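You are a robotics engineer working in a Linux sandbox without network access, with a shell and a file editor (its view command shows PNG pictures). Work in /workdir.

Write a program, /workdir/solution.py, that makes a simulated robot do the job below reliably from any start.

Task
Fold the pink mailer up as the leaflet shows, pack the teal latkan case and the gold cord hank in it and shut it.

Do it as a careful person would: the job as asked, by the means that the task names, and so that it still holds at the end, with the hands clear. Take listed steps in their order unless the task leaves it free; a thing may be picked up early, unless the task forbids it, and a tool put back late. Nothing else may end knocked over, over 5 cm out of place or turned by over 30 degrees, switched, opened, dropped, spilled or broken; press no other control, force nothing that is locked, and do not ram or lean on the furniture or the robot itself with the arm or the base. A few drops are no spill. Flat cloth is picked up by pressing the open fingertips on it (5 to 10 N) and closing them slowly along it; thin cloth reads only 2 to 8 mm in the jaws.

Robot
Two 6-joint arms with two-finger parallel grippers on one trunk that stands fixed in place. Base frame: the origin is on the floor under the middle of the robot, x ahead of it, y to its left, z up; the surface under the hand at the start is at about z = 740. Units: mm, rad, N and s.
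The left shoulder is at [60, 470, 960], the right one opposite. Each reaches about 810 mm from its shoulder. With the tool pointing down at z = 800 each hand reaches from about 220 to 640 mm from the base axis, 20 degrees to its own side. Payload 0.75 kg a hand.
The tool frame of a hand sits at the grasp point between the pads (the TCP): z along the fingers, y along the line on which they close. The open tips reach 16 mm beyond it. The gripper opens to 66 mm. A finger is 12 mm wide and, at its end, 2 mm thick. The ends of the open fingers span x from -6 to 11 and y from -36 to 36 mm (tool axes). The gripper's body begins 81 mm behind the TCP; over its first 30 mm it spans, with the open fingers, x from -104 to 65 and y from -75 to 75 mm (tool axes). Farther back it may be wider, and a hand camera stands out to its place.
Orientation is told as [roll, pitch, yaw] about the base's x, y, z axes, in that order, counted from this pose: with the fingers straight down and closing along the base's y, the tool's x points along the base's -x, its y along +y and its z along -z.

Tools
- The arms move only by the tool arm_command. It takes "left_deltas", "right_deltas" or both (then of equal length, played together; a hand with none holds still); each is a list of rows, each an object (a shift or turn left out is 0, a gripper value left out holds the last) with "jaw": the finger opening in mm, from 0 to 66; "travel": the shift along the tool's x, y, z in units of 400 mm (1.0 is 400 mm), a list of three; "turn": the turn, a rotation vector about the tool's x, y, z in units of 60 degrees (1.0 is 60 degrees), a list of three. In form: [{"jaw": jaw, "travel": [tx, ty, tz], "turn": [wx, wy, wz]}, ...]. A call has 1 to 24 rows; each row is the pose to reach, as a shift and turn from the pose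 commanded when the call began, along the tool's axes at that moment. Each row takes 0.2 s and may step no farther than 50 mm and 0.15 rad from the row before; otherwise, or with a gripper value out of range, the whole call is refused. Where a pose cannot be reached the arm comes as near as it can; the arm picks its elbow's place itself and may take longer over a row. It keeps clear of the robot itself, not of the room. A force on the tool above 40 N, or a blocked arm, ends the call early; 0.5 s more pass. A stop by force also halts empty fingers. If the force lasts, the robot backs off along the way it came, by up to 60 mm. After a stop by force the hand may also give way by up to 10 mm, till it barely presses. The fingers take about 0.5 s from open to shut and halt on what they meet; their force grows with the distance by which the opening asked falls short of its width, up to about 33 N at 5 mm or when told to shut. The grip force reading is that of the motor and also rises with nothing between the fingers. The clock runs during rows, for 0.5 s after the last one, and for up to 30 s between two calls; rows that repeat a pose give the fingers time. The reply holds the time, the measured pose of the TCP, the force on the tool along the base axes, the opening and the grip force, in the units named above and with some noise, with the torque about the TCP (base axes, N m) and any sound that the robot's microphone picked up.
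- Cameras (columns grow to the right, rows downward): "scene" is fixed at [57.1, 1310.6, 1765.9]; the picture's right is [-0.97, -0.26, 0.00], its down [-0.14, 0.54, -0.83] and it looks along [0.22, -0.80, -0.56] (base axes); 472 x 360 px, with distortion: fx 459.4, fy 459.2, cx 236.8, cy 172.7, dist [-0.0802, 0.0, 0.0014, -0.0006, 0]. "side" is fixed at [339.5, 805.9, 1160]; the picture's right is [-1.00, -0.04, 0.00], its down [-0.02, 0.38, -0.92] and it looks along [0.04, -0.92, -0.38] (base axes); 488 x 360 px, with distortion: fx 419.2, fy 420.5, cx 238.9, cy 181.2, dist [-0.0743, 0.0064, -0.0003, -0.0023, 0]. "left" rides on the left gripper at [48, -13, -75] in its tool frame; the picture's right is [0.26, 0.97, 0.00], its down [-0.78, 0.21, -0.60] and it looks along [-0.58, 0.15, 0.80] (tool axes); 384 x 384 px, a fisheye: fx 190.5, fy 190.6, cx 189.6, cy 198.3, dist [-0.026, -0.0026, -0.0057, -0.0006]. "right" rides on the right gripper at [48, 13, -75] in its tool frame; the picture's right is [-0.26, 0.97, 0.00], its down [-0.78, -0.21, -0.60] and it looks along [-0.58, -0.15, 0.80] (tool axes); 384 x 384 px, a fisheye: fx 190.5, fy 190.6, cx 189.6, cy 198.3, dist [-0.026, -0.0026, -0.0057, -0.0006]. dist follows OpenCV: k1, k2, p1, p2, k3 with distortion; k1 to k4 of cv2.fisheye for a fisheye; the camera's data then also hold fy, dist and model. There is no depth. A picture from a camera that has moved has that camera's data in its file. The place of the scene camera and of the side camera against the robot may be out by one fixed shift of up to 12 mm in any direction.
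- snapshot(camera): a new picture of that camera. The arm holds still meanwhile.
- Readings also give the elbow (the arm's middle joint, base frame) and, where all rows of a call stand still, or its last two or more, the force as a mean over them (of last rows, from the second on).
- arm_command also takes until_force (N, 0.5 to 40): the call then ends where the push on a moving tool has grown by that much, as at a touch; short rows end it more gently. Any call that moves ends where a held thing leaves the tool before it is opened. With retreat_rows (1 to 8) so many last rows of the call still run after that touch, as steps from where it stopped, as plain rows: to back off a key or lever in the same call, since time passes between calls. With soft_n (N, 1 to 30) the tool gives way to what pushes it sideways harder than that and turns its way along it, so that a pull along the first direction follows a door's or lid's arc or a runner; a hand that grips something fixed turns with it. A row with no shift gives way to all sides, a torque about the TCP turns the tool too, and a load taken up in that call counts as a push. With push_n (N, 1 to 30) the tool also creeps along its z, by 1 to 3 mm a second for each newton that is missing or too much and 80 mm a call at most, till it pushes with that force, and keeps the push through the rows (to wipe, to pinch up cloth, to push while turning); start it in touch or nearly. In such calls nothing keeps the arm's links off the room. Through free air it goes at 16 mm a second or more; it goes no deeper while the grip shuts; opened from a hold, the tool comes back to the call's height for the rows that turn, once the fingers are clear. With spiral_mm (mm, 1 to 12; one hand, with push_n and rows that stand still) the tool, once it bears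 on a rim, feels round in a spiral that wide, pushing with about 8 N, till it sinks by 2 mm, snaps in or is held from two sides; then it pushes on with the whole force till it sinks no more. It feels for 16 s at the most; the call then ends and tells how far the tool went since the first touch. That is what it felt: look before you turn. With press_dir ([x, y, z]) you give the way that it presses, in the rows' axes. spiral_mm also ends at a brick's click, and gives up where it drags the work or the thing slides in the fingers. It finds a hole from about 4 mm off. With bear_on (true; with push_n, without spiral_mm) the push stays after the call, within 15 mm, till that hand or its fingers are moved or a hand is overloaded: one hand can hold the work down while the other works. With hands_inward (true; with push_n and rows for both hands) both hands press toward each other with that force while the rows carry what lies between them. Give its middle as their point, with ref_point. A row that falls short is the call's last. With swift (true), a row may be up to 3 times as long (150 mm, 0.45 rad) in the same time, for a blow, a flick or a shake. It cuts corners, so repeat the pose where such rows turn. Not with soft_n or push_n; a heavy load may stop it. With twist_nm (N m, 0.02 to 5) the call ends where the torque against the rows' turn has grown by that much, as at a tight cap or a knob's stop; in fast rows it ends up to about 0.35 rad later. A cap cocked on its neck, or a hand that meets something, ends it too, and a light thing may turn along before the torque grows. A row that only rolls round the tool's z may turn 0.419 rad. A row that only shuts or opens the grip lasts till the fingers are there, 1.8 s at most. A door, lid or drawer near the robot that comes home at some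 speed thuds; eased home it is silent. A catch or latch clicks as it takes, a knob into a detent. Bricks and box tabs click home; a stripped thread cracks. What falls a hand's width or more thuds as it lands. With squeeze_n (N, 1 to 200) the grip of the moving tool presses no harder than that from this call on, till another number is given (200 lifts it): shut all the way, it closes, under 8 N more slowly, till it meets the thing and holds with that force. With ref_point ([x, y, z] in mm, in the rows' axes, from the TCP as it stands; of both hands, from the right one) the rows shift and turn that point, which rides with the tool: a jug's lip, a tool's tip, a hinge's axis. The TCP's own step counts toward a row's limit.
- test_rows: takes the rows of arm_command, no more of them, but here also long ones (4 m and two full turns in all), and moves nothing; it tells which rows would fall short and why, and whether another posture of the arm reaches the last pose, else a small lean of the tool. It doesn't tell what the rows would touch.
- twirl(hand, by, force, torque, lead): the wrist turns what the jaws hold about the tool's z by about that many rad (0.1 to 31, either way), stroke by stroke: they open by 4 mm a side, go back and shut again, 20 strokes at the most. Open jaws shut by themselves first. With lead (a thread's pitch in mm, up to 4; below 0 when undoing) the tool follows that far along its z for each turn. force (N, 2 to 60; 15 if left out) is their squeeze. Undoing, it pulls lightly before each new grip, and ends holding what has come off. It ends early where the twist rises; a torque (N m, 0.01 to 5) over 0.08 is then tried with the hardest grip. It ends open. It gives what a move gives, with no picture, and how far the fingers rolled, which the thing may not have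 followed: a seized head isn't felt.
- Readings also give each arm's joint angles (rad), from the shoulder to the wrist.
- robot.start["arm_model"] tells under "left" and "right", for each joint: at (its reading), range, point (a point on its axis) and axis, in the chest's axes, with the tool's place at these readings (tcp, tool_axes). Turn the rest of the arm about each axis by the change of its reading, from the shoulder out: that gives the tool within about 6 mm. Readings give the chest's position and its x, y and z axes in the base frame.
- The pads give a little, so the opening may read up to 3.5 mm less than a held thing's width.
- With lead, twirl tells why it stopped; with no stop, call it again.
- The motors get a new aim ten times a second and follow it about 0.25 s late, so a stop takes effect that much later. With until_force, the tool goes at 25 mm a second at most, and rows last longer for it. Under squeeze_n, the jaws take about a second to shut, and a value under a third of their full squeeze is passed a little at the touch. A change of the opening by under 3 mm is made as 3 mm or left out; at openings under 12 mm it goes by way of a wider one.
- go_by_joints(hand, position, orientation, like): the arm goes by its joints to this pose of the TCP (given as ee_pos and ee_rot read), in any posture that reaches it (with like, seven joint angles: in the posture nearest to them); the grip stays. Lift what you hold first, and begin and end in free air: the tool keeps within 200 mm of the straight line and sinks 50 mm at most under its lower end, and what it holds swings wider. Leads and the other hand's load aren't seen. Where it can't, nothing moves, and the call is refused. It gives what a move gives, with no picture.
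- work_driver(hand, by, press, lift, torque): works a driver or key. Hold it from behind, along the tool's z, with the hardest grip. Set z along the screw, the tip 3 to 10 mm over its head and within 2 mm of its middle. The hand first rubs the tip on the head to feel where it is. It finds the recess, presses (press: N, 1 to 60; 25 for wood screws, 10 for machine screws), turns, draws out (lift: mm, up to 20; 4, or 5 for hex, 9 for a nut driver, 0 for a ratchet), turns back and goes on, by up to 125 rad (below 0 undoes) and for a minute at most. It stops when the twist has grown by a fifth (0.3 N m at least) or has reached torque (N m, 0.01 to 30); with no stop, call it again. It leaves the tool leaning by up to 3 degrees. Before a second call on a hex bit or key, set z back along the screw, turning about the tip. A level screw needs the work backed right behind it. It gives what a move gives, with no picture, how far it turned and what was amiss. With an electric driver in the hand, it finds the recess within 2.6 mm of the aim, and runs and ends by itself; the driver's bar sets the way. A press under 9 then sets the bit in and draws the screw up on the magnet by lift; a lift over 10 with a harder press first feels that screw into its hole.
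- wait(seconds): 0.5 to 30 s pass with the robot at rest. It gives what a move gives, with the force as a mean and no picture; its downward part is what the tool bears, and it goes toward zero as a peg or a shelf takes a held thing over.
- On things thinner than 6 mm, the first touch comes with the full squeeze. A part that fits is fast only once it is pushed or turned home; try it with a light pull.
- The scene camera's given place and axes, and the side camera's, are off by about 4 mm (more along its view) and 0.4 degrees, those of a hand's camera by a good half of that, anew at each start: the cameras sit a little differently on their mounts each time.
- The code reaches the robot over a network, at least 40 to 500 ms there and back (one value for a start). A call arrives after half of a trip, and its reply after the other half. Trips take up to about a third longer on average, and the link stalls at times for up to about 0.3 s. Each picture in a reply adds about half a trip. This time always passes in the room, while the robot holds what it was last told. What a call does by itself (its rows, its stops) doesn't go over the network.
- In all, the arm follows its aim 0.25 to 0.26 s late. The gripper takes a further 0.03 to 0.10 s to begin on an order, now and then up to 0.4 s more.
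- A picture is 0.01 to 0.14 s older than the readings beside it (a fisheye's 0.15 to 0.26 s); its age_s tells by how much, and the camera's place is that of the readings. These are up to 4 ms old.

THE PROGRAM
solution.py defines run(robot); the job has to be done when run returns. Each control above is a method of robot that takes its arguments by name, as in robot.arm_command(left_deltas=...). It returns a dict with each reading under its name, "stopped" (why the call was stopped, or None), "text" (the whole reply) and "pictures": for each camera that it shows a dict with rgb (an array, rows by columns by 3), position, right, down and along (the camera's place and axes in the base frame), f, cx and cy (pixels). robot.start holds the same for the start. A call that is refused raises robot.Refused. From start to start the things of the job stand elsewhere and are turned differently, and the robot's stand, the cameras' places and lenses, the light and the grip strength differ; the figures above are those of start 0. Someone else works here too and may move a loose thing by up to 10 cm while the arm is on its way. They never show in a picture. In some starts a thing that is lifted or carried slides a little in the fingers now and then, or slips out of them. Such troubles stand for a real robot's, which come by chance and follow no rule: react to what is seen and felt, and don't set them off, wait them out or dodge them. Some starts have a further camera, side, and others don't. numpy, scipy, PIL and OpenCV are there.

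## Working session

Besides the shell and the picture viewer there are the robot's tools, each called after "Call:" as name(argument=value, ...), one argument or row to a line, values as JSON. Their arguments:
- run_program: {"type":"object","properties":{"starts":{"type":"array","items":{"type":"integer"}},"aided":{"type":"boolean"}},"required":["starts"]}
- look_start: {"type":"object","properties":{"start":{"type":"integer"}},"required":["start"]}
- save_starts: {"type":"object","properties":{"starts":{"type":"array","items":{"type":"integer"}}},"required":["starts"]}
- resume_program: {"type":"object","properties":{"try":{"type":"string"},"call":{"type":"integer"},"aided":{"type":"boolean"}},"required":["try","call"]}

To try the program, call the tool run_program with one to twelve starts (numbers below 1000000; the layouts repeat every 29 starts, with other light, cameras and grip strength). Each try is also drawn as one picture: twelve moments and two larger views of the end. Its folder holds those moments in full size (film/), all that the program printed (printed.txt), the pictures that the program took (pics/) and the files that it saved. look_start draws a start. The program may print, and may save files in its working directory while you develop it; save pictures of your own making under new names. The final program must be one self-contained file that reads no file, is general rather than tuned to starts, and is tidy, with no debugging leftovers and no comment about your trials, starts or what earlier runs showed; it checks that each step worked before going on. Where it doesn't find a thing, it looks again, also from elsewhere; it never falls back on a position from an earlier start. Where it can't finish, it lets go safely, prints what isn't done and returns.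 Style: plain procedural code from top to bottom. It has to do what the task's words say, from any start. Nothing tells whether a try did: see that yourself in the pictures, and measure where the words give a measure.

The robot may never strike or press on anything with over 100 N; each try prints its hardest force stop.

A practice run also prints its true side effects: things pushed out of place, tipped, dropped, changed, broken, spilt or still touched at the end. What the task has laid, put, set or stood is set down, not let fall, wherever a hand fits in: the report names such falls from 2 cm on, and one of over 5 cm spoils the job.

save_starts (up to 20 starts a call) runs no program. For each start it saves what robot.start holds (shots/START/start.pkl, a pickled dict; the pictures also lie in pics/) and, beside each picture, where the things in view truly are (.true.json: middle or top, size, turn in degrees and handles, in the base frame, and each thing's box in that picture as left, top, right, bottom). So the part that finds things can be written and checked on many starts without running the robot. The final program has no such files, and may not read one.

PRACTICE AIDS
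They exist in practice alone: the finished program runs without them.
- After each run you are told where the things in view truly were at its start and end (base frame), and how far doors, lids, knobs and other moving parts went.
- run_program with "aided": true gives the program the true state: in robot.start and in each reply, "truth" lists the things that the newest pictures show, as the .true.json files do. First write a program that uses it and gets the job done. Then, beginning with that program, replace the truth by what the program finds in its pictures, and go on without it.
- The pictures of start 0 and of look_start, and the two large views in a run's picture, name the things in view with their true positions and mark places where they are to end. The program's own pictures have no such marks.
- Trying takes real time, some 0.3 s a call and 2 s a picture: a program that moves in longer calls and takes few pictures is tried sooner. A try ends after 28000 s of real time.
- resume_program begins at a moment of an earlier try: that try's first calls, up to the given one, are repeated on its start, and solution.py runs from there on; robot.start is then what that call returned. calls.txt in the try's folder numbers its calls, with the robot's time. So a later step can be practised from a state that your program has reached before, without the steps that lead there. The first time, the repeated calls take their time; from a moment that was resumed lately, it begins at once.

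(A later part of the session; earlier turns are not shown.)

Call:
run_program(
  starts=[8701,8702,8704,8707,8709,8711,8712,8714,8715,8717,8718,8719],
)

```text
start 8701: the program ran to its end; ended at 1267 s after 545 calls; force stops 0; side effects: none; picture: runs/111_start8701/film.png
truly, at the start (base frame, mm): pink mailer middle [261.0, 30.0, 741.0], turned -114.0 degrees; teal latkan case middle [414.0, 368.0, 749.0], turned 99.0 degrees; pink mailer inside top [265.0, 28.0, 743.0], turned -114.0 degrees; gold cord hank middle [330.0, -253.0, 748.0], turned -67.0 degrees; pink mailer back wall middle [342.0, -6.0, 741.0], turned to -0.0 degrees (shut 90.0, open 0.0); pink mailer right back ear middle [293.0, -111.0, 741.0], turned to 0.0 degrees (shut 90.0, open 0.0); pink mailer lid middle [420.0, -42.0, 741.0], turned to -0.0 degrees (shut 90.0, open 0.0); pink mailer right lid wing middle [377.0, -138.0, 741.0], turned to 0.0 degrees (shut 90.0, open 0.0); pink mailer left inner wall middle [341.0, 207.0, 741.0], turned to 0.0 degrees (shut 90.0, open 0.0); pink mailer left wall top middle [327.0, 176.0, 741.0], turned to 0.0 degrees (shut 90.0, open 0.0); pink mailer left outer wall middle [313.0, 144.0, 741.0], turned to -0.0 degrees (shut 90.0, open 0.0); pink mailer right outer wall middle [210.0, -84.0, 741.0], turned to -0.0 degrees (shut 90.0, open 0.0); pink mailer left back ear middle [387.0, 99.0, 741.0], turned to 0.0 degrees (shut 90.0, open 0.0); pink mailer tuck flap middle [496.0, -76.0, 741.0], turned to -0.0 degrees (shut 90.0, open 0.0); pink mailer right wall top middle [196.0, -116.0, 741.0], turned to 0.0 degrees (shut 90.0, open 0.0); pink mailer left front ear middle [229.0, 170.0, 741.0], turned to -0.0 degrees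 (shut 90.0, open 0.0)
truly, at the end (base frame, mm): pink mailer middle [380.0, 7.0, 741.0], turned -90.0 degrees; teal latkan case middle [405.0, 10.0, 752.0], turned 2.0 degrees; pink mailer inside top [384.0, 7.0, 743.0], turned -90.0 degrees; gold cord hank middle [399.0, 8.0, 769.0], turned 1.0 degrees; pink mailer left wall top middle [380.0, 97.0, 805.0], turned to 89.1 degrees (shut 90.0, open 0.0); pink mailer right wall top middle [379.0, -84.0, 805.0], turned to 86.1 degrees (shut 90.0, open 0.0); pink mailer left outer wall middle [380.0, 100.0, 773.0], turned to 89.6 degrees (shut 90.0, open 0.0); pink mailer left lid wing middle [381.0, 89.0, 779.0], turned to 89.6 degrees (shut 90.0, open 0.0); pink mailer left front ear middle [349.0, 97.0, 772.0], turned to 89.5 degrees (shut 90.0, open 0.0); pink mailer left inner wall middle [380.0, 94.0, 774.0], turned to 91.2 degrees (shut 90.0, open 0.0); pink mailer right outer wall middle [379.0, -87.0, 773.0], turned to 89.6 degrees (shut 90.0, open 0.0); pink mailer right lid wing middle [380.0, -75.0, 779.0], turned to 91.2 degrees (shut 90.0, open 0.0); pink mailer right inner wall middle [379.0, -80.0, 774.0], turned to 93.2 degrees (shut 90.0, open 0.0); pink mailer left back ear middle [411.0, 97.0, 771.0], turned to 89.5 degrees (shut 90.0, open 0.0); pink mailer right back ear middle [410.0, -84.0, 771.0], turned to 89.5 degrees (shut 90.0, open 0.0); pink mailer lid middle [380.0, 7.0, 802.0], turned to 91.1 degrees (shut 90.0, open 0.0)
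truly, parts that move: pink mailer back wall turns from 90 (shut) to 0 (open) degrees: -0 at the start, -0 to 91.2 on the way, 91.2 at the end; pink mailer right back ear turns from 90 (shut) to 0 (open) degrees: 0 at the start, 0 to 172 on the way, 89.5 at the end; pink mailer lid turns from 90 (shut) to 0 (open) degrees: -0 at the start, -5.4 to 91.2 on the way, 91.1 at the end; pink mailer right lid wing turns from 90 (shut) to 0 (open) degrees: 0 at the start, 0 to 152.7 on the way, 91.2 at the end; pink mailer left inner wall turns from 90 (shut) to 0 (open) degrees: 0 at the start, -8.8 to 110.7 on the way, 91.2 at the end; pink mailer left wall top turns from 90 (shut) to 0 (open) degrees: 0 at the start, -0.4 to 125.9 on the way, 89.1 at the end; pink mailer left outer wall turns from 90 (shut) to 0 (open) degrees: -0 at the start, -0 to 90.4 on the way, 89.6 at the end; pink mailer right outer wall turns from 90 (shut) to 0 (open) degrees: -0 at the start, -0 to 90.4 on the way, 89.6 at the end
The mailer is folded, packed and shut.

start 8702: the program ran to its end; ended at 1298 s after 592 calls; force stops 0; side effects: none; picture: runs/111_start8702/film.png
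truly, at the start (base frame, mm): pink mailer middle [277.0, -65.0, 741.0], turned -115.0 degrees; teal latkan case middle [296.0, 221.0, 749.0], turned -13.0 degrees; pink mailer inside top [281.0, -67.0, 743.0], turned -115.0 degrees; gold cord hank middle [355.0, -385.0, 748.0], turned 179.0 degrees; pink mailer left wall top middle [346.0, 79.0, 741.0], turned to 0.0 degrees (shut 90.0, open 0.0); pink mailer left inner wall middle [361.0, 110.0, 741.0], turned to 0.0 degrees (shut 90.0, open 0.0); pink mailer left outer wall middle [331.0, 47.0, 741.0], turned to -0.0 degrees (shut 90.0, open 0.0); pink mailer right lid wing middle [390.0, -236.0, 741.0], turned to 0.0 degrees (shut 90.0, open 0.0); pink mailer left front ear middle [248.0, 76.0, 741.0], turned to -0.0 degrees (shut 90.0, open 0.0); pink mailer right back ear middle [306.0, -206.0, 741.0], turned to 0.0 degrees (shut 90.0, open 0.0); pink mailer left back ear middle [405.0, 1.0, 741.0], turned to 0.0 degrees (shut 90.0, open 0.0); pink mailer right inner wall middle [194.0, -241.0, 741.0], turned to 0.0 degrees (shut 90.0, open 0.0); pink mailer right wall top middle [209.0, -210.0, 741.0], turned to 0.0 degrees (shut 90.0, open 0.0); pink mailer right outer wall middle [224.0, -178.0, 741.0], turned to -0.0 degrees (shut 90.0, open 0.0); pink mailer lid middle [435.0, -140.0, 741.0], turned to -0.0 degrees (shut 90.0, open 0.0); pink mailer front wall middle [198.0, -28.0, 741.0], turned to 0.0 degrees (shut 90.0, open 0.0)
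truly, at the end (base frame, mm): pink mailer middle [365.0, 4.0, 741.0], turned -88.0 degrees; teal latkan case middle [390.0, 6.0, 752.0], turned 4.0 degrees; pink mailer inside top [369.0, 4.0, 743.0], turned -88.0 degrees; gold cord hank middle [386.0, 2.0, 769.0], turned -180.0 degrees; pink mailer left wall top middle [362.0, 94.0, 805.0], turned to 78.8 degrees (shut 90.0, open 0.0); pink mailer right wall top middle [368.0, -86.0, 804.0], turned to 91.5 degrees (shut 90.0, open 0.0); pink mailer right outer wall middle [368.0, -90.0, 773.0], turned to 89.6 degrees (shut 90.0, open 0.0); pink mailer left outer wall middle [362.0, 97.0, 773.0], turned to 89.7 degrees (shut 90.0, open 0.0); pink mailer left lid wing middle [363.0, 86.0, 779.0], turned to 89.1 degrees (shut 90.0, open 0.0); pink mailer right front ear middle [336.0, -87.0, 772.0], turned to 89.5 degrees (shut 90.0, open 0.0); pink mailer right lid wing middle [368.0, -77.0, 779.0], turned to 94.0 degrees (shut 90.0, open 0.0); pink mailer left inner wall middle [362.0, 90.0, 775.0], turned to 100.4 degrees (shut 90.0, open 0.0); pink mailer left front ear middle [330.0, 93.0, 772.0], turned to 89.5 degrees (shut 90.0, open 0.0); pink mailer right inner wall middle [368.0, -83.0, 773.0], turned to 88.9 degrees (shut 90.0, open 0.0); pink mailer left back ear middle [393.0, 95.0, 771.0], turned to 89.5 degrees (shut 90.0, open 0.0); pink mailer right back ear middle [398.0, -85.0, 771.0], turned to 89.5 degrees (shut 90.0, open 0.0)
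truly, parts that move: pink mailer left wall top turns from 90 (shut) to 0 (open) degrees: 0 at the start, -0.6 to 123.5 on the way, 78.8 at the end; pink mailer left inner wall turns from 90 (shut) to 0 (open) degrees: 0 at the start, 0 to 115.1 on the way, 100.4 at the end; pink mailer left outer wall turns from 90 (shut) to 0 (open) degrees: -0 at the start, -2 to 90.4 on the way, 89.7 at the end; pink mailer right lid wing turns from 90 (shut) to 0 (open) degrees: 0 at the start, -0.3 to 157.1 on the way, 94 at the end; pink mailer left front ear turns from 90 (shut) to 0 (open) degrees: -0 at the start, -17.7 to 149.5 on the way, 89.5 at the end; pink mailer right back ear turns from 90 (shut) to 0 (open) degrees: 0 at the start, 0 to 172 on the way, 89.5 at the end; pink mailer left back ear turns from 90 (shut) to 0 (open) degrees: 0 at the start, 0 to 172 on the way, 89.5 at the end; pink mailer right inner wall turns from 90 (shut) to 0 (open) degrees: 0 at the start, -10.6 to 108.6 on the way, 88.9 at the end
So far the teal latkan case is not packed: stopped in row 5 (left hand): the held thing left the tool; the commanded pose is now the measured one.
The mailer is folded, packed and shut.

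start 8704: the program ran to its end; ended at 1226 s after 545 calls; force stops 0; side effects: none; picture: runs/111_start8704/film.png
truly, at the start (base frame, mm): pink mailer middle [328.0, 98.0, 741.0], turned -129.0 degrees; teal latkan case middle [436.0, 383.0, 749.0], turned 130.0 degrees; pink mailer inside top [331.0, 96.0, 743.0], turned -129.0 degrees; gold cord hank middle [342.0, -243.0, 748.0], turned -75.0 degrees; pink mailer right back ear middle [322.0, -45.0, 741.0], turned to 0.0 degrees (shut 90.0, open 0.0); pink mailer right lid wing middle [397.0, -94.0, 741.0], turned to 0.0 degrees (shut 90.0, open 0.0); pink mailer right outer wall middle [249.0, 1.0, 741.0], turned to -0.0 degrees (shut 90.0, open 0.0); pink mailer back wall middle [396.0, 43.0, 741.0], turned to -0.0 degrees (shut 90.0, open 0.0); pink mailer right wall top middle [227.0, -26.0, 741.0], turned to -0.0 degrees (shut 90.0, open 0.0); pink mailer lid middle [463.0, -12.0, 741.0], turned to -0.0 degrees (shut 90.0, open 0.0); pink mailer right inner wall middle [205.0, -52.0, 741.0], turned to 0.0 degrees (shut 90.0, open 0.0); pink mailer tuck flap middle [527.0, -64.0, 741.0], turned to -0.0 degrees (shut 90.0, open 0.0); pink mailer left front ear middle [333.0, 242.0, 741.0], turned to -0.0 degrees (shut 90.0, open 0.0); pink mailer left outer wall middle [407.0, 195.0, 741.0], turned to -0.0 degrees (shut 90.0, open 0.0); pink mailer left wall top middle [429.0, 222.0, 741.0], turned to 0.0 degrees (shut 90.0, open 0.0); pink mailer left inner wall middle [450.0, 249.0, 741.0], turned to 0.0 degrees (shut 90.0, open 0.0)
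truly, at the end (base frame, mm): pink mailer middle [372.0, -5.0, 741.0], turned -89.0 degrees; teal latkan case middle [397.0, 1.0, 752.0], turned 2.0 degrees; pink mailer inside top [376.0, -5.0, 743.0], turned -89.0 degrees; gold cord hank middle [392.0, -4.0, 769.0], turned 1.0 degrees; pink mailer right wall top middle [373.0, -95.0, 805.0], turned to 84.1 degrees (shut 90.0, open 0.0); pink mailer left wall top middle [370.0, 85.0, 805.0], turned to 88.3 degrees (shut 90.0, open 0.0); pink mailer right outer wall middle [373.0, -99.0, 773.0], turned to 89.6 degrees (shut 90.0, open 0.0); pink mailer left outer wall middle [370.0, 88.0, 773.0], turned to 89.6 degrees (shut 90.0, open 0.0); pink mailer right front ear middle [342.0, -96.0, 772.0], turned to 89.5 degrees (shut 90.0, open 0.0); pink mailer right lid wing middle [374.0, -86.0, 779.0], turned to 92.5 degrees (shut 90.0, open 0.0); pink mailer left lid wing middle [371.0, 77.0, 779.0], turned to 91.0 degrees (shut 90.0, open 0.0); pink mailer right inner wall middle [373.0, -91.0, 774.0], turned to 95.2 degrees (shut 90.0, open 0.0); pink mailer left front ear middle [338.0, 85.0, 772.0], turned to 89.5 degrees (shut 90.0, open 0.0); pink mailer left inner wall middle [370.0, 82.0, 774.0], turned to 92.0 degrees (shut 90.0, open 0.0); pink mailer right back ear middle [404.0, -95.0, 771.0], turned to 89.5 degrees (shut 90.0, open 0.0); pink mailer left back ear middle [401.0, 86.0, 771.0], turned to 89.5 degrees (shut 90.0, open 0.0)
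truly, parts that move: pink mailer right back ear turns from 90 (shut) to 0 (open) degrees: 0 at the start, 0 to 172 on the way, 89.5 at the end; pink mailer right lid wing turns from 90 (shut) to 0 (open) degrees: 0 at the start, 0 to 155 on the way, 92.5 at the end; pink mailer right outer wall turns from 90 (shut) to 0 (open) degrees: -0 at the start, -0 to 90.4 on the way, 89.6 at the end; pink mailer back wall turns from 90 (shut) to 0 (open) degrees: -0 at the start, -0 to 91.2 on the way, 91.2 at the end; pink mailer right wall top turns from 90 (shut) to 0 (open) degrees: -0 at the start, -0.8 to 126.6 on the way, 84.1 at the end; pink mailer lid turns from 90 (shut) to 0 (open) degrees: -0 at the start, -4.7 to 91.2 on the way, 91.2 at the end; pink mailer right inner wall turns from 90 (shut) to 0 (open) degrees: 0 at the start, -10.1 to 110.5 on the way, 95.2 at the end; pink mailer tuck flap turns from 90 (shut) to 0 (open) degrees: -0 at the start, -2.5 to 122.5 on the way, 88.4 at the end
So far the teal latkan case is not packed: stopped in row 6 (left hand): the held thing left the tool; the commanded pose is now the measured one.
The mailer is folded, packed and shut.

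start 8707: the program ran to its end; ended at 1072 s after 514 calls; force stops 0; side effects: none; picture: runs/111_start8707/film.png
truly, at the start (base frame, mm): pink mailer middle [373.0, -51.0, 741.0], turned -123.0 degrees; teal latkan case middle [414.0, 326.0, 749.0], turned -144.0 degrees; pink mailer inside top [376.0, -53.0, 743.0], turned -123.0 degrees; gold cord hank middle [385.0, -330.0, 748.0], turned 133.0 degrees; pink mailer left front ear middle [361.0, 93.0, 741.0], turned to -0.0 degrees (shut 90.0, open 0.0); pink mailer left wall top middle [459.0, 84.0, 741.0], turned to 0.0 degrees (shut 90.0, open 0.0); pink mailer left inner wall middle [477.0, 113.0, 741.0], turned to 0.0 degrees (shut 90.0, open 0.0); pink mailer left outer wall middle [440.0, 55.0, 741.0], turned to -0.0 degrees (shut 90.0, open 0.0); pink mailer left back ear middle [507.0, 0.0, 741.0], turned to 0.0 degrees (shut 90.0, open 0.0); pink mailer front wall middle [299.0, -3.0, 741.0], turned to 0.0 degrees (shut 90.0, open 0.0); pink mailer right outer wall middle [305.0, -156.0, 741.0], turned to -0.0 degrees (shut 90.0, open 0.0); pink mailer right wall top middle [287.0, -185.0, 741.0], turned to 0.0 degrees (shut 90.0, open 0.0); pink mailer right back ear middle [384.0, -194.0, 741.0], turned to 0.0 degrees (shut 90.0, open 0.0); pink mailer right inner wall middle [268.0, -214.0, 741.0], turned to 0.0 degrees (shut 90.0, open 0.0); pink mailer right front ear middle [238.0, -101.0, 741.0], turned to -0.0 degrees (shut 90.0, open 0.0); pink mailer back wall middle [447.0, -98.0, 741.0], turned to -0.0 degrees (shut 90.0, open 0.0)
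truly, at the end (base frame, mm): pink mailer middle [370.0, -7.0, 741.0], turned -91.0 degrees; teal latkan case middle [391.0, -7.0, 752.0], turned 180.0 degrees; pink mailer inside top [374.0, -7.0, 743.0], turned -91.0 degrees; gold cord hank middle [385.0, -10.0, 769.0], turned 178.0 degrees; pink mailer left wall top middle [371.0, 83.0, 804.0], turned to 90.4 degrees (shut 90.0, open 0.0); pink mailer right wall top middle [368.0, -97.0, 804.0], turned to 94.7 degrees (shut 90.0, open 0.0); pink mailer left outer wall middle [371.0, 87.0, 773.0], turned to 89.6 degrees (shut 90.0, open 0.0); pink mailer left lid wing middle [372.0, 75.0, 779.0], turned to 89.5 degrees (shut 90.0, open 0.0); pink mailer right outer wall middle [368.0, -100.0, 773.0], turned to 89.6 degrees (shut 90.0, open 0.0); pink mailer left front ear middle [339.0, 84.0, 772.0], turned to 89.5 degrees (shut 90.0, open 0.0); pink mailer left inner wall middle [371.0, 80.0, 773.0], turned to 89.9 degrees (shut 90.0, open 0.0); pink mailer right lid wing middle [370.0, -87.0, 779.0], turned to 93.7 degrees (shut 90.0, open 0.0); pink mailer right front ear middle [337.0, -96.0, 772.0], turned to 89.5 degrees (shut 90.0, open 0.0); pink mailer right inner wall middle [369.0, -94.0, 773.0], turned to 85.7 degrees (shut 90.0, open 0.0); pink mailer left back ear middle [402.0, 83.0, 771.0], turned to 89.6 degrees (shut 90.0, open 0.0); pink mailer right back ear middle [399.0, -97.0, 771.0], turned to 89.6 degrees (shut 90.0, open 0.0)
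truly, parts that move: pink mailer left front ear turns from 90 (shut) to 0 (open) degrees: -0 at the start, -9 to 149.1 on the way, 89.5 at the end; pink mailer left wall top turns from 90 (shut) to 0 (open) degrees: 0 at the start, -0.7 to 129.5 on the way, 90.4 at the end; pink mailer left inner wall turns from 90 (shut) to 0 (open) degrees: 0 at the start, -10.2 to 109.8 on the way, 89.9 at the end; pink mailer left outer wall turns from 90 (shut) to 0 (open) degrees: -0 at the start, -0 to 90.4 on the way, 89.6 at the end; pink mailer left back ear turns from 90 (shut) to 0 (open) degrees: 0 at the start, 0 to 172 on the way, 89.6 at the end; pink mailer front wall turns from 90 (shut) to 0 (open) degrees: 0 at the start, 0 to 139.3 on the way, 89.2 at the end; pink mailer right outer wall turns from 90 (shut) to 0 (open) degrees: -0 at the start, -0 to 90.4 on the way, 89.6 at the end; pink mailer right wall top turns from 90 (shut) to 0 (open) degrees: 0 at the start, -1 to 129.7 on the way, 94.7 at the end
The mailer is folded, packed and shut.

start 8709: the program ran to its end; ended at 1213 s after 541 calls; force stops 0; side effects: none; picture: runs/111_start8709/film.png
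truly, at the start (base frame, mm): pink mailer middle [275.0, -134.0, 741.0], turned -57.0 degrees; teal latkan case middle [349.0, 225.0, 749.0], turned -34.0 degrees; pink mailer inside top [278.0, -131.0, 743.0], turned -57.0 degrees; gold cord hank middle [384.0, -430.0, 748.0], turned 67.0 degrees; pink mailer right inner wall middle [380.0, -297.0, 741.0], turned to 0.0 degrees (shut 90.0, open 0.0); pink mailer right wall top middle [361.0, -268.0, 741.0], turned to 0.0 degrees (shut 90.0, open 0.0); pink mailer right outer wall middle [342.0, -239.0, 741.0], turned to -0.0 degrees (shut 90.0, open 0.0); pink mailer left back ear middle [285.0, 10.0, 741.0], turned to 0.0 degrees (shut 90.0, open 0.0); pink mailer right back ear middle [410.0, -183.0, 741.0], turned to 0.0 degrees (shut 90.0, open 0.0); pink mailer left lid wing middle [365.0, 49.0, 741.0], turned to 0.0 degrees (shut 90.0, open 0.0); pink mailer right front ear middle [264.0, -277.0, 741.0], turned to -0.0 degrees (shut 90.0, open 0.0); pink mailer left outer wall middle [207.0, -29.0, 741.0], turned to -0.0 degrees (shut 90.0, open 0.0); pink mailer left wall top middle [188.0, 1.0, 741.0], turned to -0.0 degrees (shut 90.0, open 0.0); pink mailer back wall middle [349.0, -86.0, 741.0], turned to -0.0 degrees (shut 90.0, open 0.0); pink mailer left inner wall middle [170.0, 30.0, 741.0], turned to 0.0 degrees (shut 90.0, open 0.0); pink mailer lid middle [421.0, -39.0, 741.0], turned to -0.0 degrees (shut 90.0, open 0.0)
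truly, at the end (base frame, mm): pink mailer middle [364.0, -6.0, 741.0], turned -94.0 degrees; teal latkan case middle [389.0, -3.0, 752.0], turned 177.0 degrees; pink mailer inside top [368.0, -6.0, 743.0], turned -94.0 degrees; gold cord hank middle [383.0, -10.0, 769.0], turned 177.0 degrees; pink mailer right wall top middle [358.0, -96.0, 805.0], turned to 87.2 degrees (shut 90.0, open 0.0); pink mailer left wall top middle [371.0, 84.0, 804.0], turned to 90.7 degrees (shut 90.0, open 0.0); pink mailer right outer wall middle [358.0, -99.0, 773.0], turned to 89.6 degrees (shut 90.0, open 0.0); pink mailer left outer wall middle [371.0, 88.0, 773.0], turned to 89.6 degrees (shut 90.0, open 0.0); pink mailer right lid wing middle [360.0, -87.0, 779.0], turned to 91.7 degrees (shut 90.0, open 0.0); pink mailer right front ear middle [326.0, -93.0, 772.0], turned to 89.5 degrees (shut 90.0, open 0.0); pink mailer left lid wing middle [371.0, 76.0, 779.0], turned to 90.9 degrees (shut 90.0, open 0.0); pink mailer right inner wall middle [358.0, -92.0, 774.0], turned to 92.1 degrees (shut 90.0, open 0.0); pink mailer left inner wall middle [371.0, 81.0, 773.0], turned to 89.3 degrees (shut 90.0, open 0.0); pink mailer right back ear middle [389.0, -98.0, 771.0], turned to 89.5 degrees (shut 90.0, open 0.0); pink mailer left back ear middle [402.0, 82.0, 771.0], turned to 89.5 degrees (shut 90.0, open 0.0); pink mailer lid middle [365.0, -6.0, 802.0], turned to 91.0 degrees (shut 90.0, open 0.0)
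truly, parts that move: pink mailer right inner wall turns from 90 (shut) to 0 (open) degrees: 0 at the start, -8.1 to 110.2 on the way, 92.1 at the end; pink mailer right wall top turns from 90 (shut) to 0 (open) degrees: 0 at the start, -0.2 to 127.6 on the way, 87.2 at the end; pink mailer right outer wall turns from 90 (shut) to 0 (open) degrees: -0 at the start, -0 to 90.4 on the way, 89.6 at the end; pink mailer left back ear turns from 90 (shut) to 0 (open) degrees: 0 at the start, 0 to 172 on the way, 89.5 at the end; pink mailer right back ear turns from 90 (shut) to 0 (open) degrees: 0 at the start, 0 to 172 on the way, 89.5 at the end; pink mailer left lid wing turns from 90 (shut) to 0 (open) degrees: 0 at the start, -1.4 to 156 on the way, 90.9 at the end; pink mailer right front ear turns from 90 (shut) to 0 (open) degrees: -0 at the start, -24.1 to 147.2 on the way, 89.5 at the end; pink mailer left outer wall turns from 90 (shut) to 0 (open) degrees: -0 at the start, -0 to 90.4 on the way, 89.6 at the end
The mailer is folded, packed and shut.

start 8711: the program ran to its end; ended at 1156 s after 519 calls; force stops 0; side effects: none; picture: runs/111_start8711/film.png
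truly, at the start (base frame, mm): pink mailer middle [287.0, 41.0, 741.0], turned -88.0 degrees; teal latkan case middle [408.0, 374.0, 749.0], turned 36.0 degrees; pink mailer inside top [291.0, 41.0, 743.0], turned -88.0 degrees; gold cord hank middle [341.0, -275.0, 748.0], turned -18.0 degrees; pink mailer right outer wall middle [293.0, -84.0, 741.0], turned to -0.0 degrees (shut 90.0, open 0.0); pink mailer right wall top middle [294.0, -119.0, 741.0], turned to 0.0 degrees (shut 90.0, open 0.0); pink mailer right front ear middle [206.0, -78.0, 741.0], turned to -0.0 degrees (shut 90.0, open 0.0); pink mailer right inner wall middle [295.0, -153.0, 741.0], turned to 0.0 degrees (shut 90.0, open 0.0); pink mailer right back ear middle [379.0, -71.0, 741.0], turned to 0.0 degrees (shut 90.0, open 0.0); pink mailer left outer wall middle [282.0, 166.0, 741.0], turned to -0.0 degrees (shut 90.0, open 0.0); pink mailer left wall top middle [281.0, 200.0, 741.0], turned to 0.0 degrees (shut 90.0, open 0.0); pink mailer left back ear middle [369.0, 159.0, 741.0], turned to 0.0 degrees (shut 90.0, open 0.0); pink mailer front wall middle [200.0, 37.0, 741.0], turned to 0.0 degrees (shut 90.0, open 0.0); pink mailer left inner wall middle [280.0, 235.0, 741.0], turned to 0.0 degrees (shut 90.0, open 0.0); pink mailer back wall middle [376.0, 44.0, 741.0], turned to -0.0 degrees (shut 90.0, open 0.0); pink mailer left front ear middle [196.0, 152.0, 741.0], turned to -0.0 degrees (shut 90.0, open 0.0)
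truly, at the end (base frame, mm): pink mailer middle [373.0, 3.0, 741.0], turned -90.0 degrees; teal latkan case middle [398.0, 8.0, 752.0], turned 1.0 degrees; pink mailer inside top [377.0, 3.0, 743.0], turned -90.0 degrees; gold cord hank middle [391.0, 1.0, 769.0], turned -1.0 degrees; pink mailer left wall top middle [373.0, 93.0, 805.0], turned to 86.4 degrees (shut 90.0, open 0.0); pink mailer right wall top middle [373.0, -87.0, 804.0], turned to 93.5 degrees (shut 90.0, open 0.0); pink mailer left outer wall middle [373.0, 97.0, 773.0], turned to 89.6 degrees (shut 90.0, open 0.0); pink mailer left lid wing middle [374.0, 86.0, 779.0], turned to 88.9 degrees (shut 90.0, open 0.0); pink mailer left front ear middle [342.0, 93.0, 772.0], turned to 89.5 degrees (shut 90.0, open 0.0); pink mailer left inner wall middle [373.0, 90.0, 774.0], turned to 93.3 degrees (shut 90.0, open 0.0); pink mailer right outer wall middle [373.0, -90.0, 773.0], turned to 89.6 degrees (shut 90.0, open 0.0); pink mailer right lid wing middle [374.0, -78.0, 779.0], turned to 92.9 degrees (shut 90.0, open 0.0); pink mailer right front ear middle [341.0, -87.0, 772.0], turned to 89.5 degrees (shut 90.0, open 0.0); pink mailer right inner wall middle [373.0, -83.0, 773.0], turned to 85.8 degrees (shut 90.0, open 0.0); pink mailer left back ear middle [404.0, 93.0, 771.0], turned to 89.5 degrees (shut 90.0, open 0.0); pink mailer right back ear middle [404.0, -87.0, 771.0], turned to 89.5 degrees (shut 90.0, open 0.0)
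truly, parts that move: pink mailer right outer wall turns from 90 (shut) to 0 (open) degrees: -0 at the start, -0 to 90.4 on the way, 89.6 at the end; pink mailer right wall top turns from 90 (shut) to 0 (open) degrees: 0 at the start, -1.3 to 128.7 on the way, 93.5 at the end; pink mailer right front ear turns from 90 (shut) to 0 (open) degrees: -0 at the start, -27.8 to 148.2 on the way, 89.5 at the end; pink mailer right inner wall turns from 90 (shut) to 0 (open) degrees: 0 at the start, -9.8 to 108.2 on the way, 85.8 at the end; pink mailer right back ear turns from 90 (shut) to 0 (open) degrees: 0 at the start, 0 to 172 on the way, 89.5 at the end; pink mailer left outer wall turns from 90 (shut) to 0 (open) degrees: -0 at the start, -0 to 90.4 on the way, 89.6 at the end; pink mailer left wall top turns from 90 (shut) to 0 (open) degrees: 0 at the start, -1.2 to 120.4 on the way, 86.4 at the end; pink mailer left back ear turns from 90 (shut) to 0 (open) degrees: 0 at the start, 0 to 172 on the way, 89.5 at the end
The mailer is folded, packed and shut.

start 8712: the program ran to its end; ended at 1107 s after 515 calls; force stops 0; side effects: none; picture: runs/111_start8712/film.png
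truly, at the start (base frame, mm): pink mailer middle [314.0, 60.0, 741.0], turned -117.0 degrees; teal latkan case middle [462.0, 350.0, 749.0], turned -136.0 degrees; pink mailer inside top [318.0, 58.0, 743.0], turned -117.0 degrees; gold cord hank middle [316.0, -248.0, 748.0], turned -2.0 degrees; pink mailer right back ear middle [339.0, -82.0, 741.0], turned to 0.0 degrees (shut 90.0, open 0.0); pink mailer right outer wall middle [257.0, -51.0, 741.0], turned to -0.0 degrees (shut 90.0, open 0.0); pink mailer right lid wing middle [422.0, -113.0, 741.0], turned to 0.0 degrees (shut 90.0, open 0.0); pink mailer right wall top middle [241.0, -82.0, 741.0], turned to 0.0 degrees (shut 90.0, open 0.0); pink mailer back wall middle [393.0, 20.0, 741.0], turned to -0.0 degrees (shut 90.0, open 0.0); pink mailer right inner wall middle [226.0, -113.0, 741.0], turned to 0.0 degrees (shut 90.0, open 0.0); pink mailer lid middle [470.0, -20.0, 741.0], turned to -0.0 degrees (shut 90.0, open 0.0); pink mailer left inner wall middle [403.0, 233.0, 741.0], turned to 0.0 degrees (shut 90.0, open 0.0); pink mailer left wall top middle [387.0, 202.0, 741.0], turned to 0.0 degrees (shut 90.0, open 0.0); pink mailer right front ear middle [185.0, -3.0, 741.0], turned to -0.0 degrees (shut 90.0, open 0.0); pink mailer left outer wall middle [371.0, 171.0, 741.0], turned to -0.0 degrees (shut 90.0, open 0.0); pink mailer left front ear middle [290.0, 202.0, 741.0], turned to -0.0 degrees (shut 90.0, open 0.0)
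truly, at the end (base frame, mm): pink mailer middle [356.0, -6.0, 741.0], turned -88.0 degrees; teal latkan case middle [383.0, 2.0, 752.0], turned -178.0 degrees; pink mailer inside top [360.0, -6.0, 743.0], turned -88.0 degrees; gold cord hank middle [375.0, -2.0, 769.0], turned 1.0 degrees; pink mailer left wall top middle [353.0, 84.0, 805.0], turned to 89.8 degrees (shut 90.0, open 0.0); pink mailer right wall top middle [359.0, -96.0, 805.0], turned to 84.5 degrees (shut 90.0, open 0.0); pink mailer left lid wing middle [354.0, 76.0, 781.0], turned to 88.3 degrees (shut 90.0, open 0.0); pink mailer right lid wing middle [358.0, -88.0, 781.0], turned to 91.5 degrees (shut 90.0, open 0.0); pink mailer left outer wall middle [353.0, 87.0, 773.0], turned to 89.6 degrees (shut 90.0, open 0.0); pink mailer right outer wall middle [359.0, -100.0, 773.0], turned to 89.6 degrees (shut 90.0, open 0.0); pink mailer right front ear middle [327.0, -97.0, 772.0], turned to 89.5 degrees (shut 90.0, open 0.0); pink mailer left front ear middle [321.0, 83.0, 772.0], turned to 89.5 degrees (shut 90.0, open 0.0); pink mailer right inner wall middle [359.0, -93.0, 774.0], turned to 94.8 degrees (shut 90.0, open 0.0); pink mailer left inner wall middle [353.0, 80.0, 774.0], turned to 90.2 degrees (shut 90.0, open 0.0); pink mailer left back ear middle [384.0, 85.0, 771.0], turned to 89.5 degrees (shut 90.0, open 0.0); pink mailer right back ear middle [390.0, -95.0, 771.0], turned to 89.5 degrees (shut 90.0, open 0.0)
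truly, parts that move: pink mailer right back ear turns from 90 (shut) to 0 (open) degrees: 0 at the start, 0 to 172 on the way, 89.5 at the end; pink mailer right outer wall turns from 90 (shut) to 0 (open) degrees: -0 at the start, -0.1 to 90.4 on the way, 89.6 at the end; pink mailer right lid wing turns from 90 (shut) to 0 (open) degrees: 0 at the start, 0 to 153.3 on the way, 91.5 at the end; pink mailer right wall top turns from 90 (shut) to 0 (open) degrees: 0 at the start, 0 to 122.8 on the way, 84.5 at the end; pink mailer back wall turns from 90 (shut) to 0 (open) degrees: -0 at the start, -0 to 91.2 on the way, 91.2 at the end; pink mailer right inner wall turns from 90 (shut) to 0 (open) degrees: 0 at the start, 0 to 110.4 on the way, 94.8 at the end; pink mailer lid turns from 90 (shut) to 0 (open) degrees: -0 at the start, -5.2 to 91.3 on the way, 89.1 at the end; pink mailer left inner wall turns from 90 (shut) to 0 (open) degrees: 0 at the start, -9.8 to 111 on the way, 90.2 at the end
The mailer is folded, packed and shut.

start 8714: the program ran to its end; ended at 1062 s after 496 calls; force stops 0; side effects: none; picture: runs/111_start8714/film.png
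truly, at the start (base frame, mm): pink mailer middle [302.0, -70.0, 741.0], turned -96.0 degrees; teal latkan case middle [307.0, 358.0, 749.0], turned 13.0 degrees; pink mailer inside top [306.0, -70.0, 743.0], turned -96.0 degrees; gold cord hank middle [397.0, -319.0, 748.0], turned -29.0 degrees; pink mailer left wall top middle [319.0, 89.0, 741.0], turned to 0.0 degrees (shut 90.0, open 0.0); pink mailer left outer wall middle [316.0, 55.0, 741.0], turned to -0.0 degrees (shut 90.0, open 0.0); pink mailer left inner wall middle [323.0, 124.0, 741.0], turned to 0.0 degrees (shut 90.0, open 0.0); pink mailer left back ear middle [401.0, 36.0, 741.0], turned to 0.0 degrees (shut 90.0, open 0.0); pink mailer left front ear middle [228.0, 54.0, 741.0], turned to -0.0 degrees (shut 90.0, open 0.0); pink mailer right back ear middle [376.0, -193.0, 741.0], turned to 0.0 degrees (shut 90.0, open 0.0); pink mailer right lid wing middle [465.0, -193.0, 741.0], turned to 0.0 degrees (shut 90.0, open 0.0); pink mailer left lid wing middle [487.0, 16.0, 741.0], turned to 0.0 degrees (shut 90.0, open 0.0); pink mailer back wall middle [390.0, -79.0, 741.0], turned to -0.0 degrees (shut 90.0, open 0.0); pink mailer right wall top middle [285.0, -228.0, 741.0], turned to 0.0 degrees (shut 90.0, open 0.0); pink mailer right outer wall middle [289.0, -194.0, 741.0], turned to -0.0 degrees (shut 90.0, open 0.0); pink mailer front wall middle [215.0, -60.0, 741.0], turned to 0.0 degrees (shut 90.0, open 0.0)
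truly, at the end (base frame, mm): pink mailer middle [365.0, 3.0, 741.0], turned -96.0 degrees; teal latkan case middle [388.0, 0.0, 752.0], turned -4.0 degrees; pink mailer inside top [369.0, 2.0, 743.0], turned -96.0 degrees; gold cord hank middle [382.0, 0.0, 769.0], turned -4.0 degrees; pink mailer left wall top middle [374.0, 93.0, 805.0], turned to 85.9 degrees (shut 90.0, open 0.0); pink mailer right wall top middle [355.0, -87.0, 805.0], turned to 88.1 degrees (shut 90.0, open 0.0); pink mailer left outer wall middle [374.0, 96.0, 773.0], turned to 89.6 degrees (shut 90.0, open 0.0); pink mailer left lid wing middle [374.0, 84.0, 779.0], turned to 89.9 degrees (shut 90.0, open 0.0); pink mailer left front ear middle [342.0, 96.0, 772.0], turned to 89.5 degrees (shut 90.0, open 0.0); pink mailer left inner wall middle [374.0, 89.0, 774.0], turned to 93.6 degrees (shut 90.0, open 0.0); pink mailer right outer wall middle [355.0, -90.0, 773.0], turned to 89.6 degrees (shut 90.0, open 0.0); pink mailer right front ear middle [324.0, -84.0, 772.0], turned to 89.5 degrees (shut 90.0, open 0.0); pink mailer right lid wing middle [357.0, -78.0, 779.0], turned to 91.9 degrees (shut 90.0, open 0.0); pink mailer right inner wall middle [356.0, -83.0, 774.0], turned to 91.3 degrees (shut 90.0, open 0.0); pink mailer left back ear middle [405.0, 89.0, 771.0], turned to 89.5 degrees (shut 90.0, open 0.0); pink mailer right back ear middle [386.0, -90.0, 771.0], turned to 89.5 degrees (shut 90.0, open 0.0)
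truly, parts that move: pink mailer left wall top turns from 90 (shut) to 0 (open) degrees: 0 at the start, -0.5 to 130.3 on the way, 85.9 at the end; pink mailer left outer wall turns from 90 (shut) to 0 (open) degrees: -0 at the start, -0 to 90.4 on the way, 89.6 at the end; pink mailer left inner wall turns from 90 (shut) to 0 (open) degrees: 0 at the start, -8.4 to 110.6 on the way, 93.6 at the end; pink mailer left back ear turns from 90 (shut) to 0 (open) degrees: 0 at the start, 0 to 172 on the way, 89.5 at the end; pink mailer left front ear turns from 90 (shut) to 0 (open) degrees: -0 at the start, -3.8 to 149.8 on the way, 89.5 at the end; pink mailer right back ear turns from 90 (shut) to 0 (open) degrees: 0 at the start, 0 to 172 on the way, 89.5 at the end; pink mailer right lid wing turns from 90 (shut) to 0 (open) degrees: 0 at the start, 0 to 153.8 on the way, 91.9 at the end; pink mailer left lid wing turns from 90 (shut) to 0 (open) degrees: 0 at the start, -1 to 154.8 on the way, 89.9 at the end
The mailer is folded, packed and shut.

start 8715: the program ran to its end; ended at 1219 s after 524 calls; force stops 0; side effects: none; picture: runs/111_start8715/film.png
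truly, at the start (base frame, mm): pink mailer middle [320.0, 80.0, 741.0], turned -56.0 degrees; teal latkan case middle [457.0, 372.0, 749.0], turned 115.0 degrees; pink mailer inside top [324.0, 82.0, 743.0], turned -56.0 degrees; gold cord hank middle [367.0, -217.0, 748.0], turned -139.0 degrees; pink mailer right front ear middle [314.0, -64.0, 741.0], turned to -0.0 degrees (shut 90.0, open 0.0); pink mailer right wall top middle [411.0, -52.0, 741.0], turned to 0.0 degrees (shut 90.0, open 0.0); pink mailer right outer wall middle [391.0, -24.0, 741.0], turned to -0.0 degrees (shut 90.0, open 0.0); pink mailer right inner wall middle [430.0, -81.0, 741.0], turned to 0.0 degrees (shut 90.0, open 0.0); pink mailer front wall middle [248.0, 30.0, 741.0], turned to 0.0 degrees (shut 90.0, open 0.0); pink mailer right back ear middle [457.0, 34.0, 741.0], turned to 0.0 degrees (shut 90.0, open 0.0); pink mailer back wall middle [393.0, 129.0, 741.0], turned to -0.0 degrees (shut 90.0, open 0.0); pink mailer left lid wing middle [405.0, 265.0, 741.0], turned to 0.0 degrees (shut 90.0, open 0.0); pink mailer left back ear middle [327.0, 223.0, 741.0], turned to 0.0 degrees (shut 90.0, open 0.0); pink mailer right lid wing middle [524.0, 91.0, 741.0], turned to 0.0 degrees (shut 90.0, open 0.0); pink mailer left front ear middle [184.0, 125.0, 741.0], turned to -0.0 degrees (shut 90.0, open 0.0); pink mailer lid middle [464.0, 178.0, 741.0], turned to -0.0 degrees (shut 90.0, open 0.0)
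truly, at the end (base frame, mm): pink mailer middle [366.0, 8.0, 741.0], turned -93.0 degrees; teal latkan case middle [388.0, 11.0, 752.0], turned -3.0 degrees; pink mailer inside top [370.0, 8.0, 743.0], turned -93.0 degrees; gold cord hank middle [381.0, 4.0, 769.0], turned -3.0 degrees; pink mailer left wall top middle [371.0, 98.0, 805.0], turned to 87.9 degrees (shut 90.0, open 0.0); pink mailer right wall top middle [362.0, -82.0, 804.0], turned to 91.2 degrees (shut 90.0, open 0.0); pink mailer left outer wall middle [371.0, 101.0, 773.0], turned to 89.6 degrees (shut 90.0, open 0.0); pink mailer left lid wing middle [371.0, 89.0, 779.0], turned to 90.9 degrees (shut 90.0, open 0.0); pink mailer right outer wall middle [362.0, -86.0, 773.0], turned to 89.6 degrees (shut 90.0, open 0.0); pink mailer left front ear middle [339.0, 99.0, 772.0], turned to 89.5 degrees (shut 90.0, open 0.0); pink mailer left inner wall middle [371.0, 94.0, 774.0], turned to 92.1 degrees (shut 90.0, open 0.0); pink mailer right lid wing middle [363.0, -73.0, 779.0], turned to 91.9 degrees (shut 90.0, open 0.0); pink mailer right front ear middle [330.0, -81.0, 772.0], turned to 89.5 degrees (shut 90.0, open 0.0); pink mailer right inner wall middle [362.0, -78.0, 773.0], turned to 88.1 degrees (shut 90.0, open 0.0); pink mailer left back ear middle [402.0, 96.0, 771.0], turned to 89.5 degrees (shut 90.0, open 0.0); pink mailer right back ear middle [393.0, -84.0, 771.0], turned to 89.5 degrees (shut 90.0, open 0.0)
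truly, parts that move: pink mailer right front ear turns from 90 (shut) to 0 (open) degrees: -0 at the start, -8.8 to 148.1 on the way, 89.5 at the end; pink mailer right wall top turns from 90 (shut) to 0 (open) degrees: 0 at the start, -1.7 to 127.6 on the way, 91.2 at the end; pink mailer right outer wall turns from 90 (shut) to 0 (open) degrees: -0 at the start, -0 to 90.4 on the way, 89.6 at the end; pink mailer right inner wall turns from 90 (shut) to 0 (open) degrees: 0 at the start, -10.4 to 109 on the way, 88.1 at the end; pink mailer front wall turns from 90 (shut) to 0 (open) degrees: 0 at the start, 0 to 139.2 on the way, 89.2 at the end; pink mailer right back ear turns from 90 (shut) to 0 (open) degrees: 0 at the start, 0 to 172 on the way, 89.5 at the end; pink mailer back wall turns from 90 (shut) to 0 (open) degrees: -0 at the start, -0 to 91.1 on the way, 91.1 at the end; pink mailer left lid wing turns from 90 (shut) to 0 (open) degrees: 0 at the start, -1.4 to 152.6 on the way, 90.9 at the end
The mailer is folded, packed and shut.

start 8717: the program ran to its end; ended at 1056 s after 516 calls; force stops 0; side effects: none; picture: runs/111_start8717/film.png
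truly, at the start (base frame, mm): pink mailer middle [335.0, -53.0, 741.0], turned -71.0 degrees; teal latkan case middle [448.0, 294.0, 749.0], turned 180.0 degrees; pink mailer inside top [339.0, -52.0, 743.0], turned -71.0 degrees; gold cord hank middle [319.0, -356.0, 748.0], turned 108.0 degrees; pink mailer left back ear middle [381.0, 83.0, 741.0], turned to 0.0 degrees (shut 90.0, open 0.0); pink mailer left outer wall middle [295.0, 65.0, 741.0], turned to -0.0 degrees (shut 90.0, open 0.0); pink mailer left wall top middle [284.0, 98.0, 741.0], turned to 0.0 degrees (shut 90.0, open 0.0); pink mailer left inner wall middle [273.0, 131.0, 741.0], turned to 0.0 degrees (shut 90.0, open 0.0); pink mailer right inner wall middle [397.0, -237.0, 741.0], turned to 0.0 degrees (shut 90.0, open 0.0); pink mailer right wall top middle [386.0, -205.0, 741.0], turned to 0.0 degrees (shut 90.0, open 0.0); pink mailer left lid wing middle [467.0, 102.0, 741.0], turned to 0.0 degrees (shut 90.0, open 0.0); pink mailer back wall middle [419.0, -25.0, 741.0], turned to -0.0 degrees (shut 90.0, open 0.0); pink mailer left front ear middle [216.0, 28.0, 741.0], turned to -0.0 degrees (shut 90.0, open 0.0); pink mailer right outer wall middle [375.0, -172.0, 741.0], turned to -0.0 degrees (shut 90.0, open 0.0); pink mailer right front ear middle [290.0, -190.0, 741.0], turned to -0.0 degrees (shut 90.0, open 0.0); pink mailer lid middle [500.0, 2.0, 741.0], turned to -0.0 degrees (shut 90.0, open 0.0)
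truly, at the end (base frame, mm): pink mailer middle [364.0, 3.0, 741.0], turned -94.0 degrees; teal latkan case middle [388.0, 2.0, 752.0], turned 176.0 degrees; pink mailer inside top [368.0, 3.0, 743.0], turned -94.0 degrees; gold cord hank middle [384.0, 0.0, 769.0], turned 174.0 degrees; pink mailer right wall top middle [357.0, -87.0, 805.0], turned to 89.2 degrees (shut 90.0, open 0.0); pink mailer left wall top middle [370.0, 93.0, 804.0], turned to 91.0 degrees (shut 90.0, open 0.0); pink mailer right outer wall middle [357.0, -90.0, 773.0], turned to 89.6 degrees (shut 90.0, open 0.0); pink mailer right lid wing middle [359.0, -78.0, 779.0], turned to 92.1 degrees (shut 90.0, open 0.0); pink mailer right front ear middle [326.0, -84.0, 772.0], turned to 89.5 degrees (shut 90.0, open 0.0); pink mailer left outer wall middle [370.0, 97.0, 773.0], turned to 89.6 degrees (shut 90.0, open 0.0); pink mailer left lid wing middle [371.0, 85.0, 779.0], turned to 90.1 degrees (shut 90.0, open 0.0); pink mailer right inner wall middle [357.0, -83.0, 774.0], turned to 90.2 degrees (shut 90.0, open 0.0); pink mailer left front ear middle [338.0, 95.0, 772.0], turned to 89.5 degrees (shut 90.0, open 0.0); pink mailer left inner wall middle [370.0, 90.0, 773.0], turned to 88.6 degrees (shut 90.0, open 0.0); pink mailer right back ear middle [388.0, -89.0, 771.0], turned to 89.5 degrees (shut 90.0, open 0.0); pink mailer left back ear middle [401.0, 91.0, 771.0], turned to 89.5 degrees (shut 90.0, open 0.0)
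truly, parts that move: pink mailer left back ear turns from 90 (shut) to 0 (open) degrees: 0 at the start, 0 to 172 on the way, 89.5 at the end; pink mailer left outer wall turns from 90 (shut) to 0 (open) degrees: -0 at the start, -0 to 90.4 on the way, 89.6 at the end; pink mailer left wall top turns from 90 (shut) to 0 (open) degrees: 0 at the start, -0.1 to 126.6 on the way, 91 at the end; pink mailer left inner wall turns from 90 (shut) to 0 (open) degrees: 0 at the start, -9.8 to 108.3 on the way, 88.6 at the end; pink mailer right inner wall turns from 90 (shut) to 0 (open) degrees: 0 at the start, -9.2 to 107.4 on the way, 90.2 at the end; pink mailer right wall top turns from 90 (shut) to 0 (open) degrees: 0 at the start, -1.3 to 130 on the way, 89.2 at the end; pink mailer left lid wing turns from 90 (shut) to 0 (open) degrees: 0 at the start, -1.1 to 152.6 on the way, 90.1 at the end; pink mailer back wall turns from 90 (shut) to 0 (open) degrees: -0 at the start, -0 to 90.9 on the way, 90.9 at the end
The mailer is folded, packed and shut.

start 8718: the program ran to its end; ended at 1198 s after 519 calls; force stops 0; side effects: none; picture: runs/111_start8718/film.png
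truly, at the start (base frame, mm): pink mailer middle [314.0, 49.0, 741.0], turned -91.0 degrees; teal latkan case middle [396.0, 345.0, 749.0], turned 25.0 degrees; pink mailer inside top [318.0, 49.0, 743.0], turned -91.0 degrees; gold cord hank middle [410.0, -287.0, 748.0], turned -156.0 degrees; pink mailer left inner wall middle [319.0, 243.0, 741.0], turned to 0.0 degrees (shut 90.0, open 0.0); pink mailer left back ear middle [404.0, 162.0, 741.0], turned to 0.0 degrees (shut 90.0, open 0.0); pink mailer left wall top middle [318.0, 209.0, 741.0], turned to 0.0 degrees (shut 90.0, open 0.0); pink mailer left outer wall middle [317.0, 174.0, 741.0], turned to -0.0 degrees (shut 90.0, open 0.0); pink mailer left lid wing middle [492.0, 150.0, 741.0], turned to 0.0 degrees (shut 90.0, open 0.0); pink mailer right wall top middle [310.0, -111.0, 741.0], turned to 0.0 degrees (shut 90.0, open 0.0); pink mailer right outer wall middle [311.0, -76.0, 741.0], turned to -0.0 degrees (shut 90.0, open 0.0); pink mailer right inner wall middle [309.0, -145.0, 741.0], turned to 0.0 degrees (shut 90.0, open 0.0); pink mailer right front ear middle [225.0, -64.0, 741.0], turned to -0.0 degrees (shut 90.0, open 0.0); pink mailer right back ear middle [398.0, -68.0, 741.0], turned to 0.0 degrees (shut 90.0, open 0.0); pink mailer left front ear middle [231.0, 166.0, 741.0], turned to -0.0 degrees (shut 90.0, open 0.0); pink mailer back wall middle [402.0, 47.0, 741.0], turned to -0.0 degrees (shut 90.0, open 0.0)
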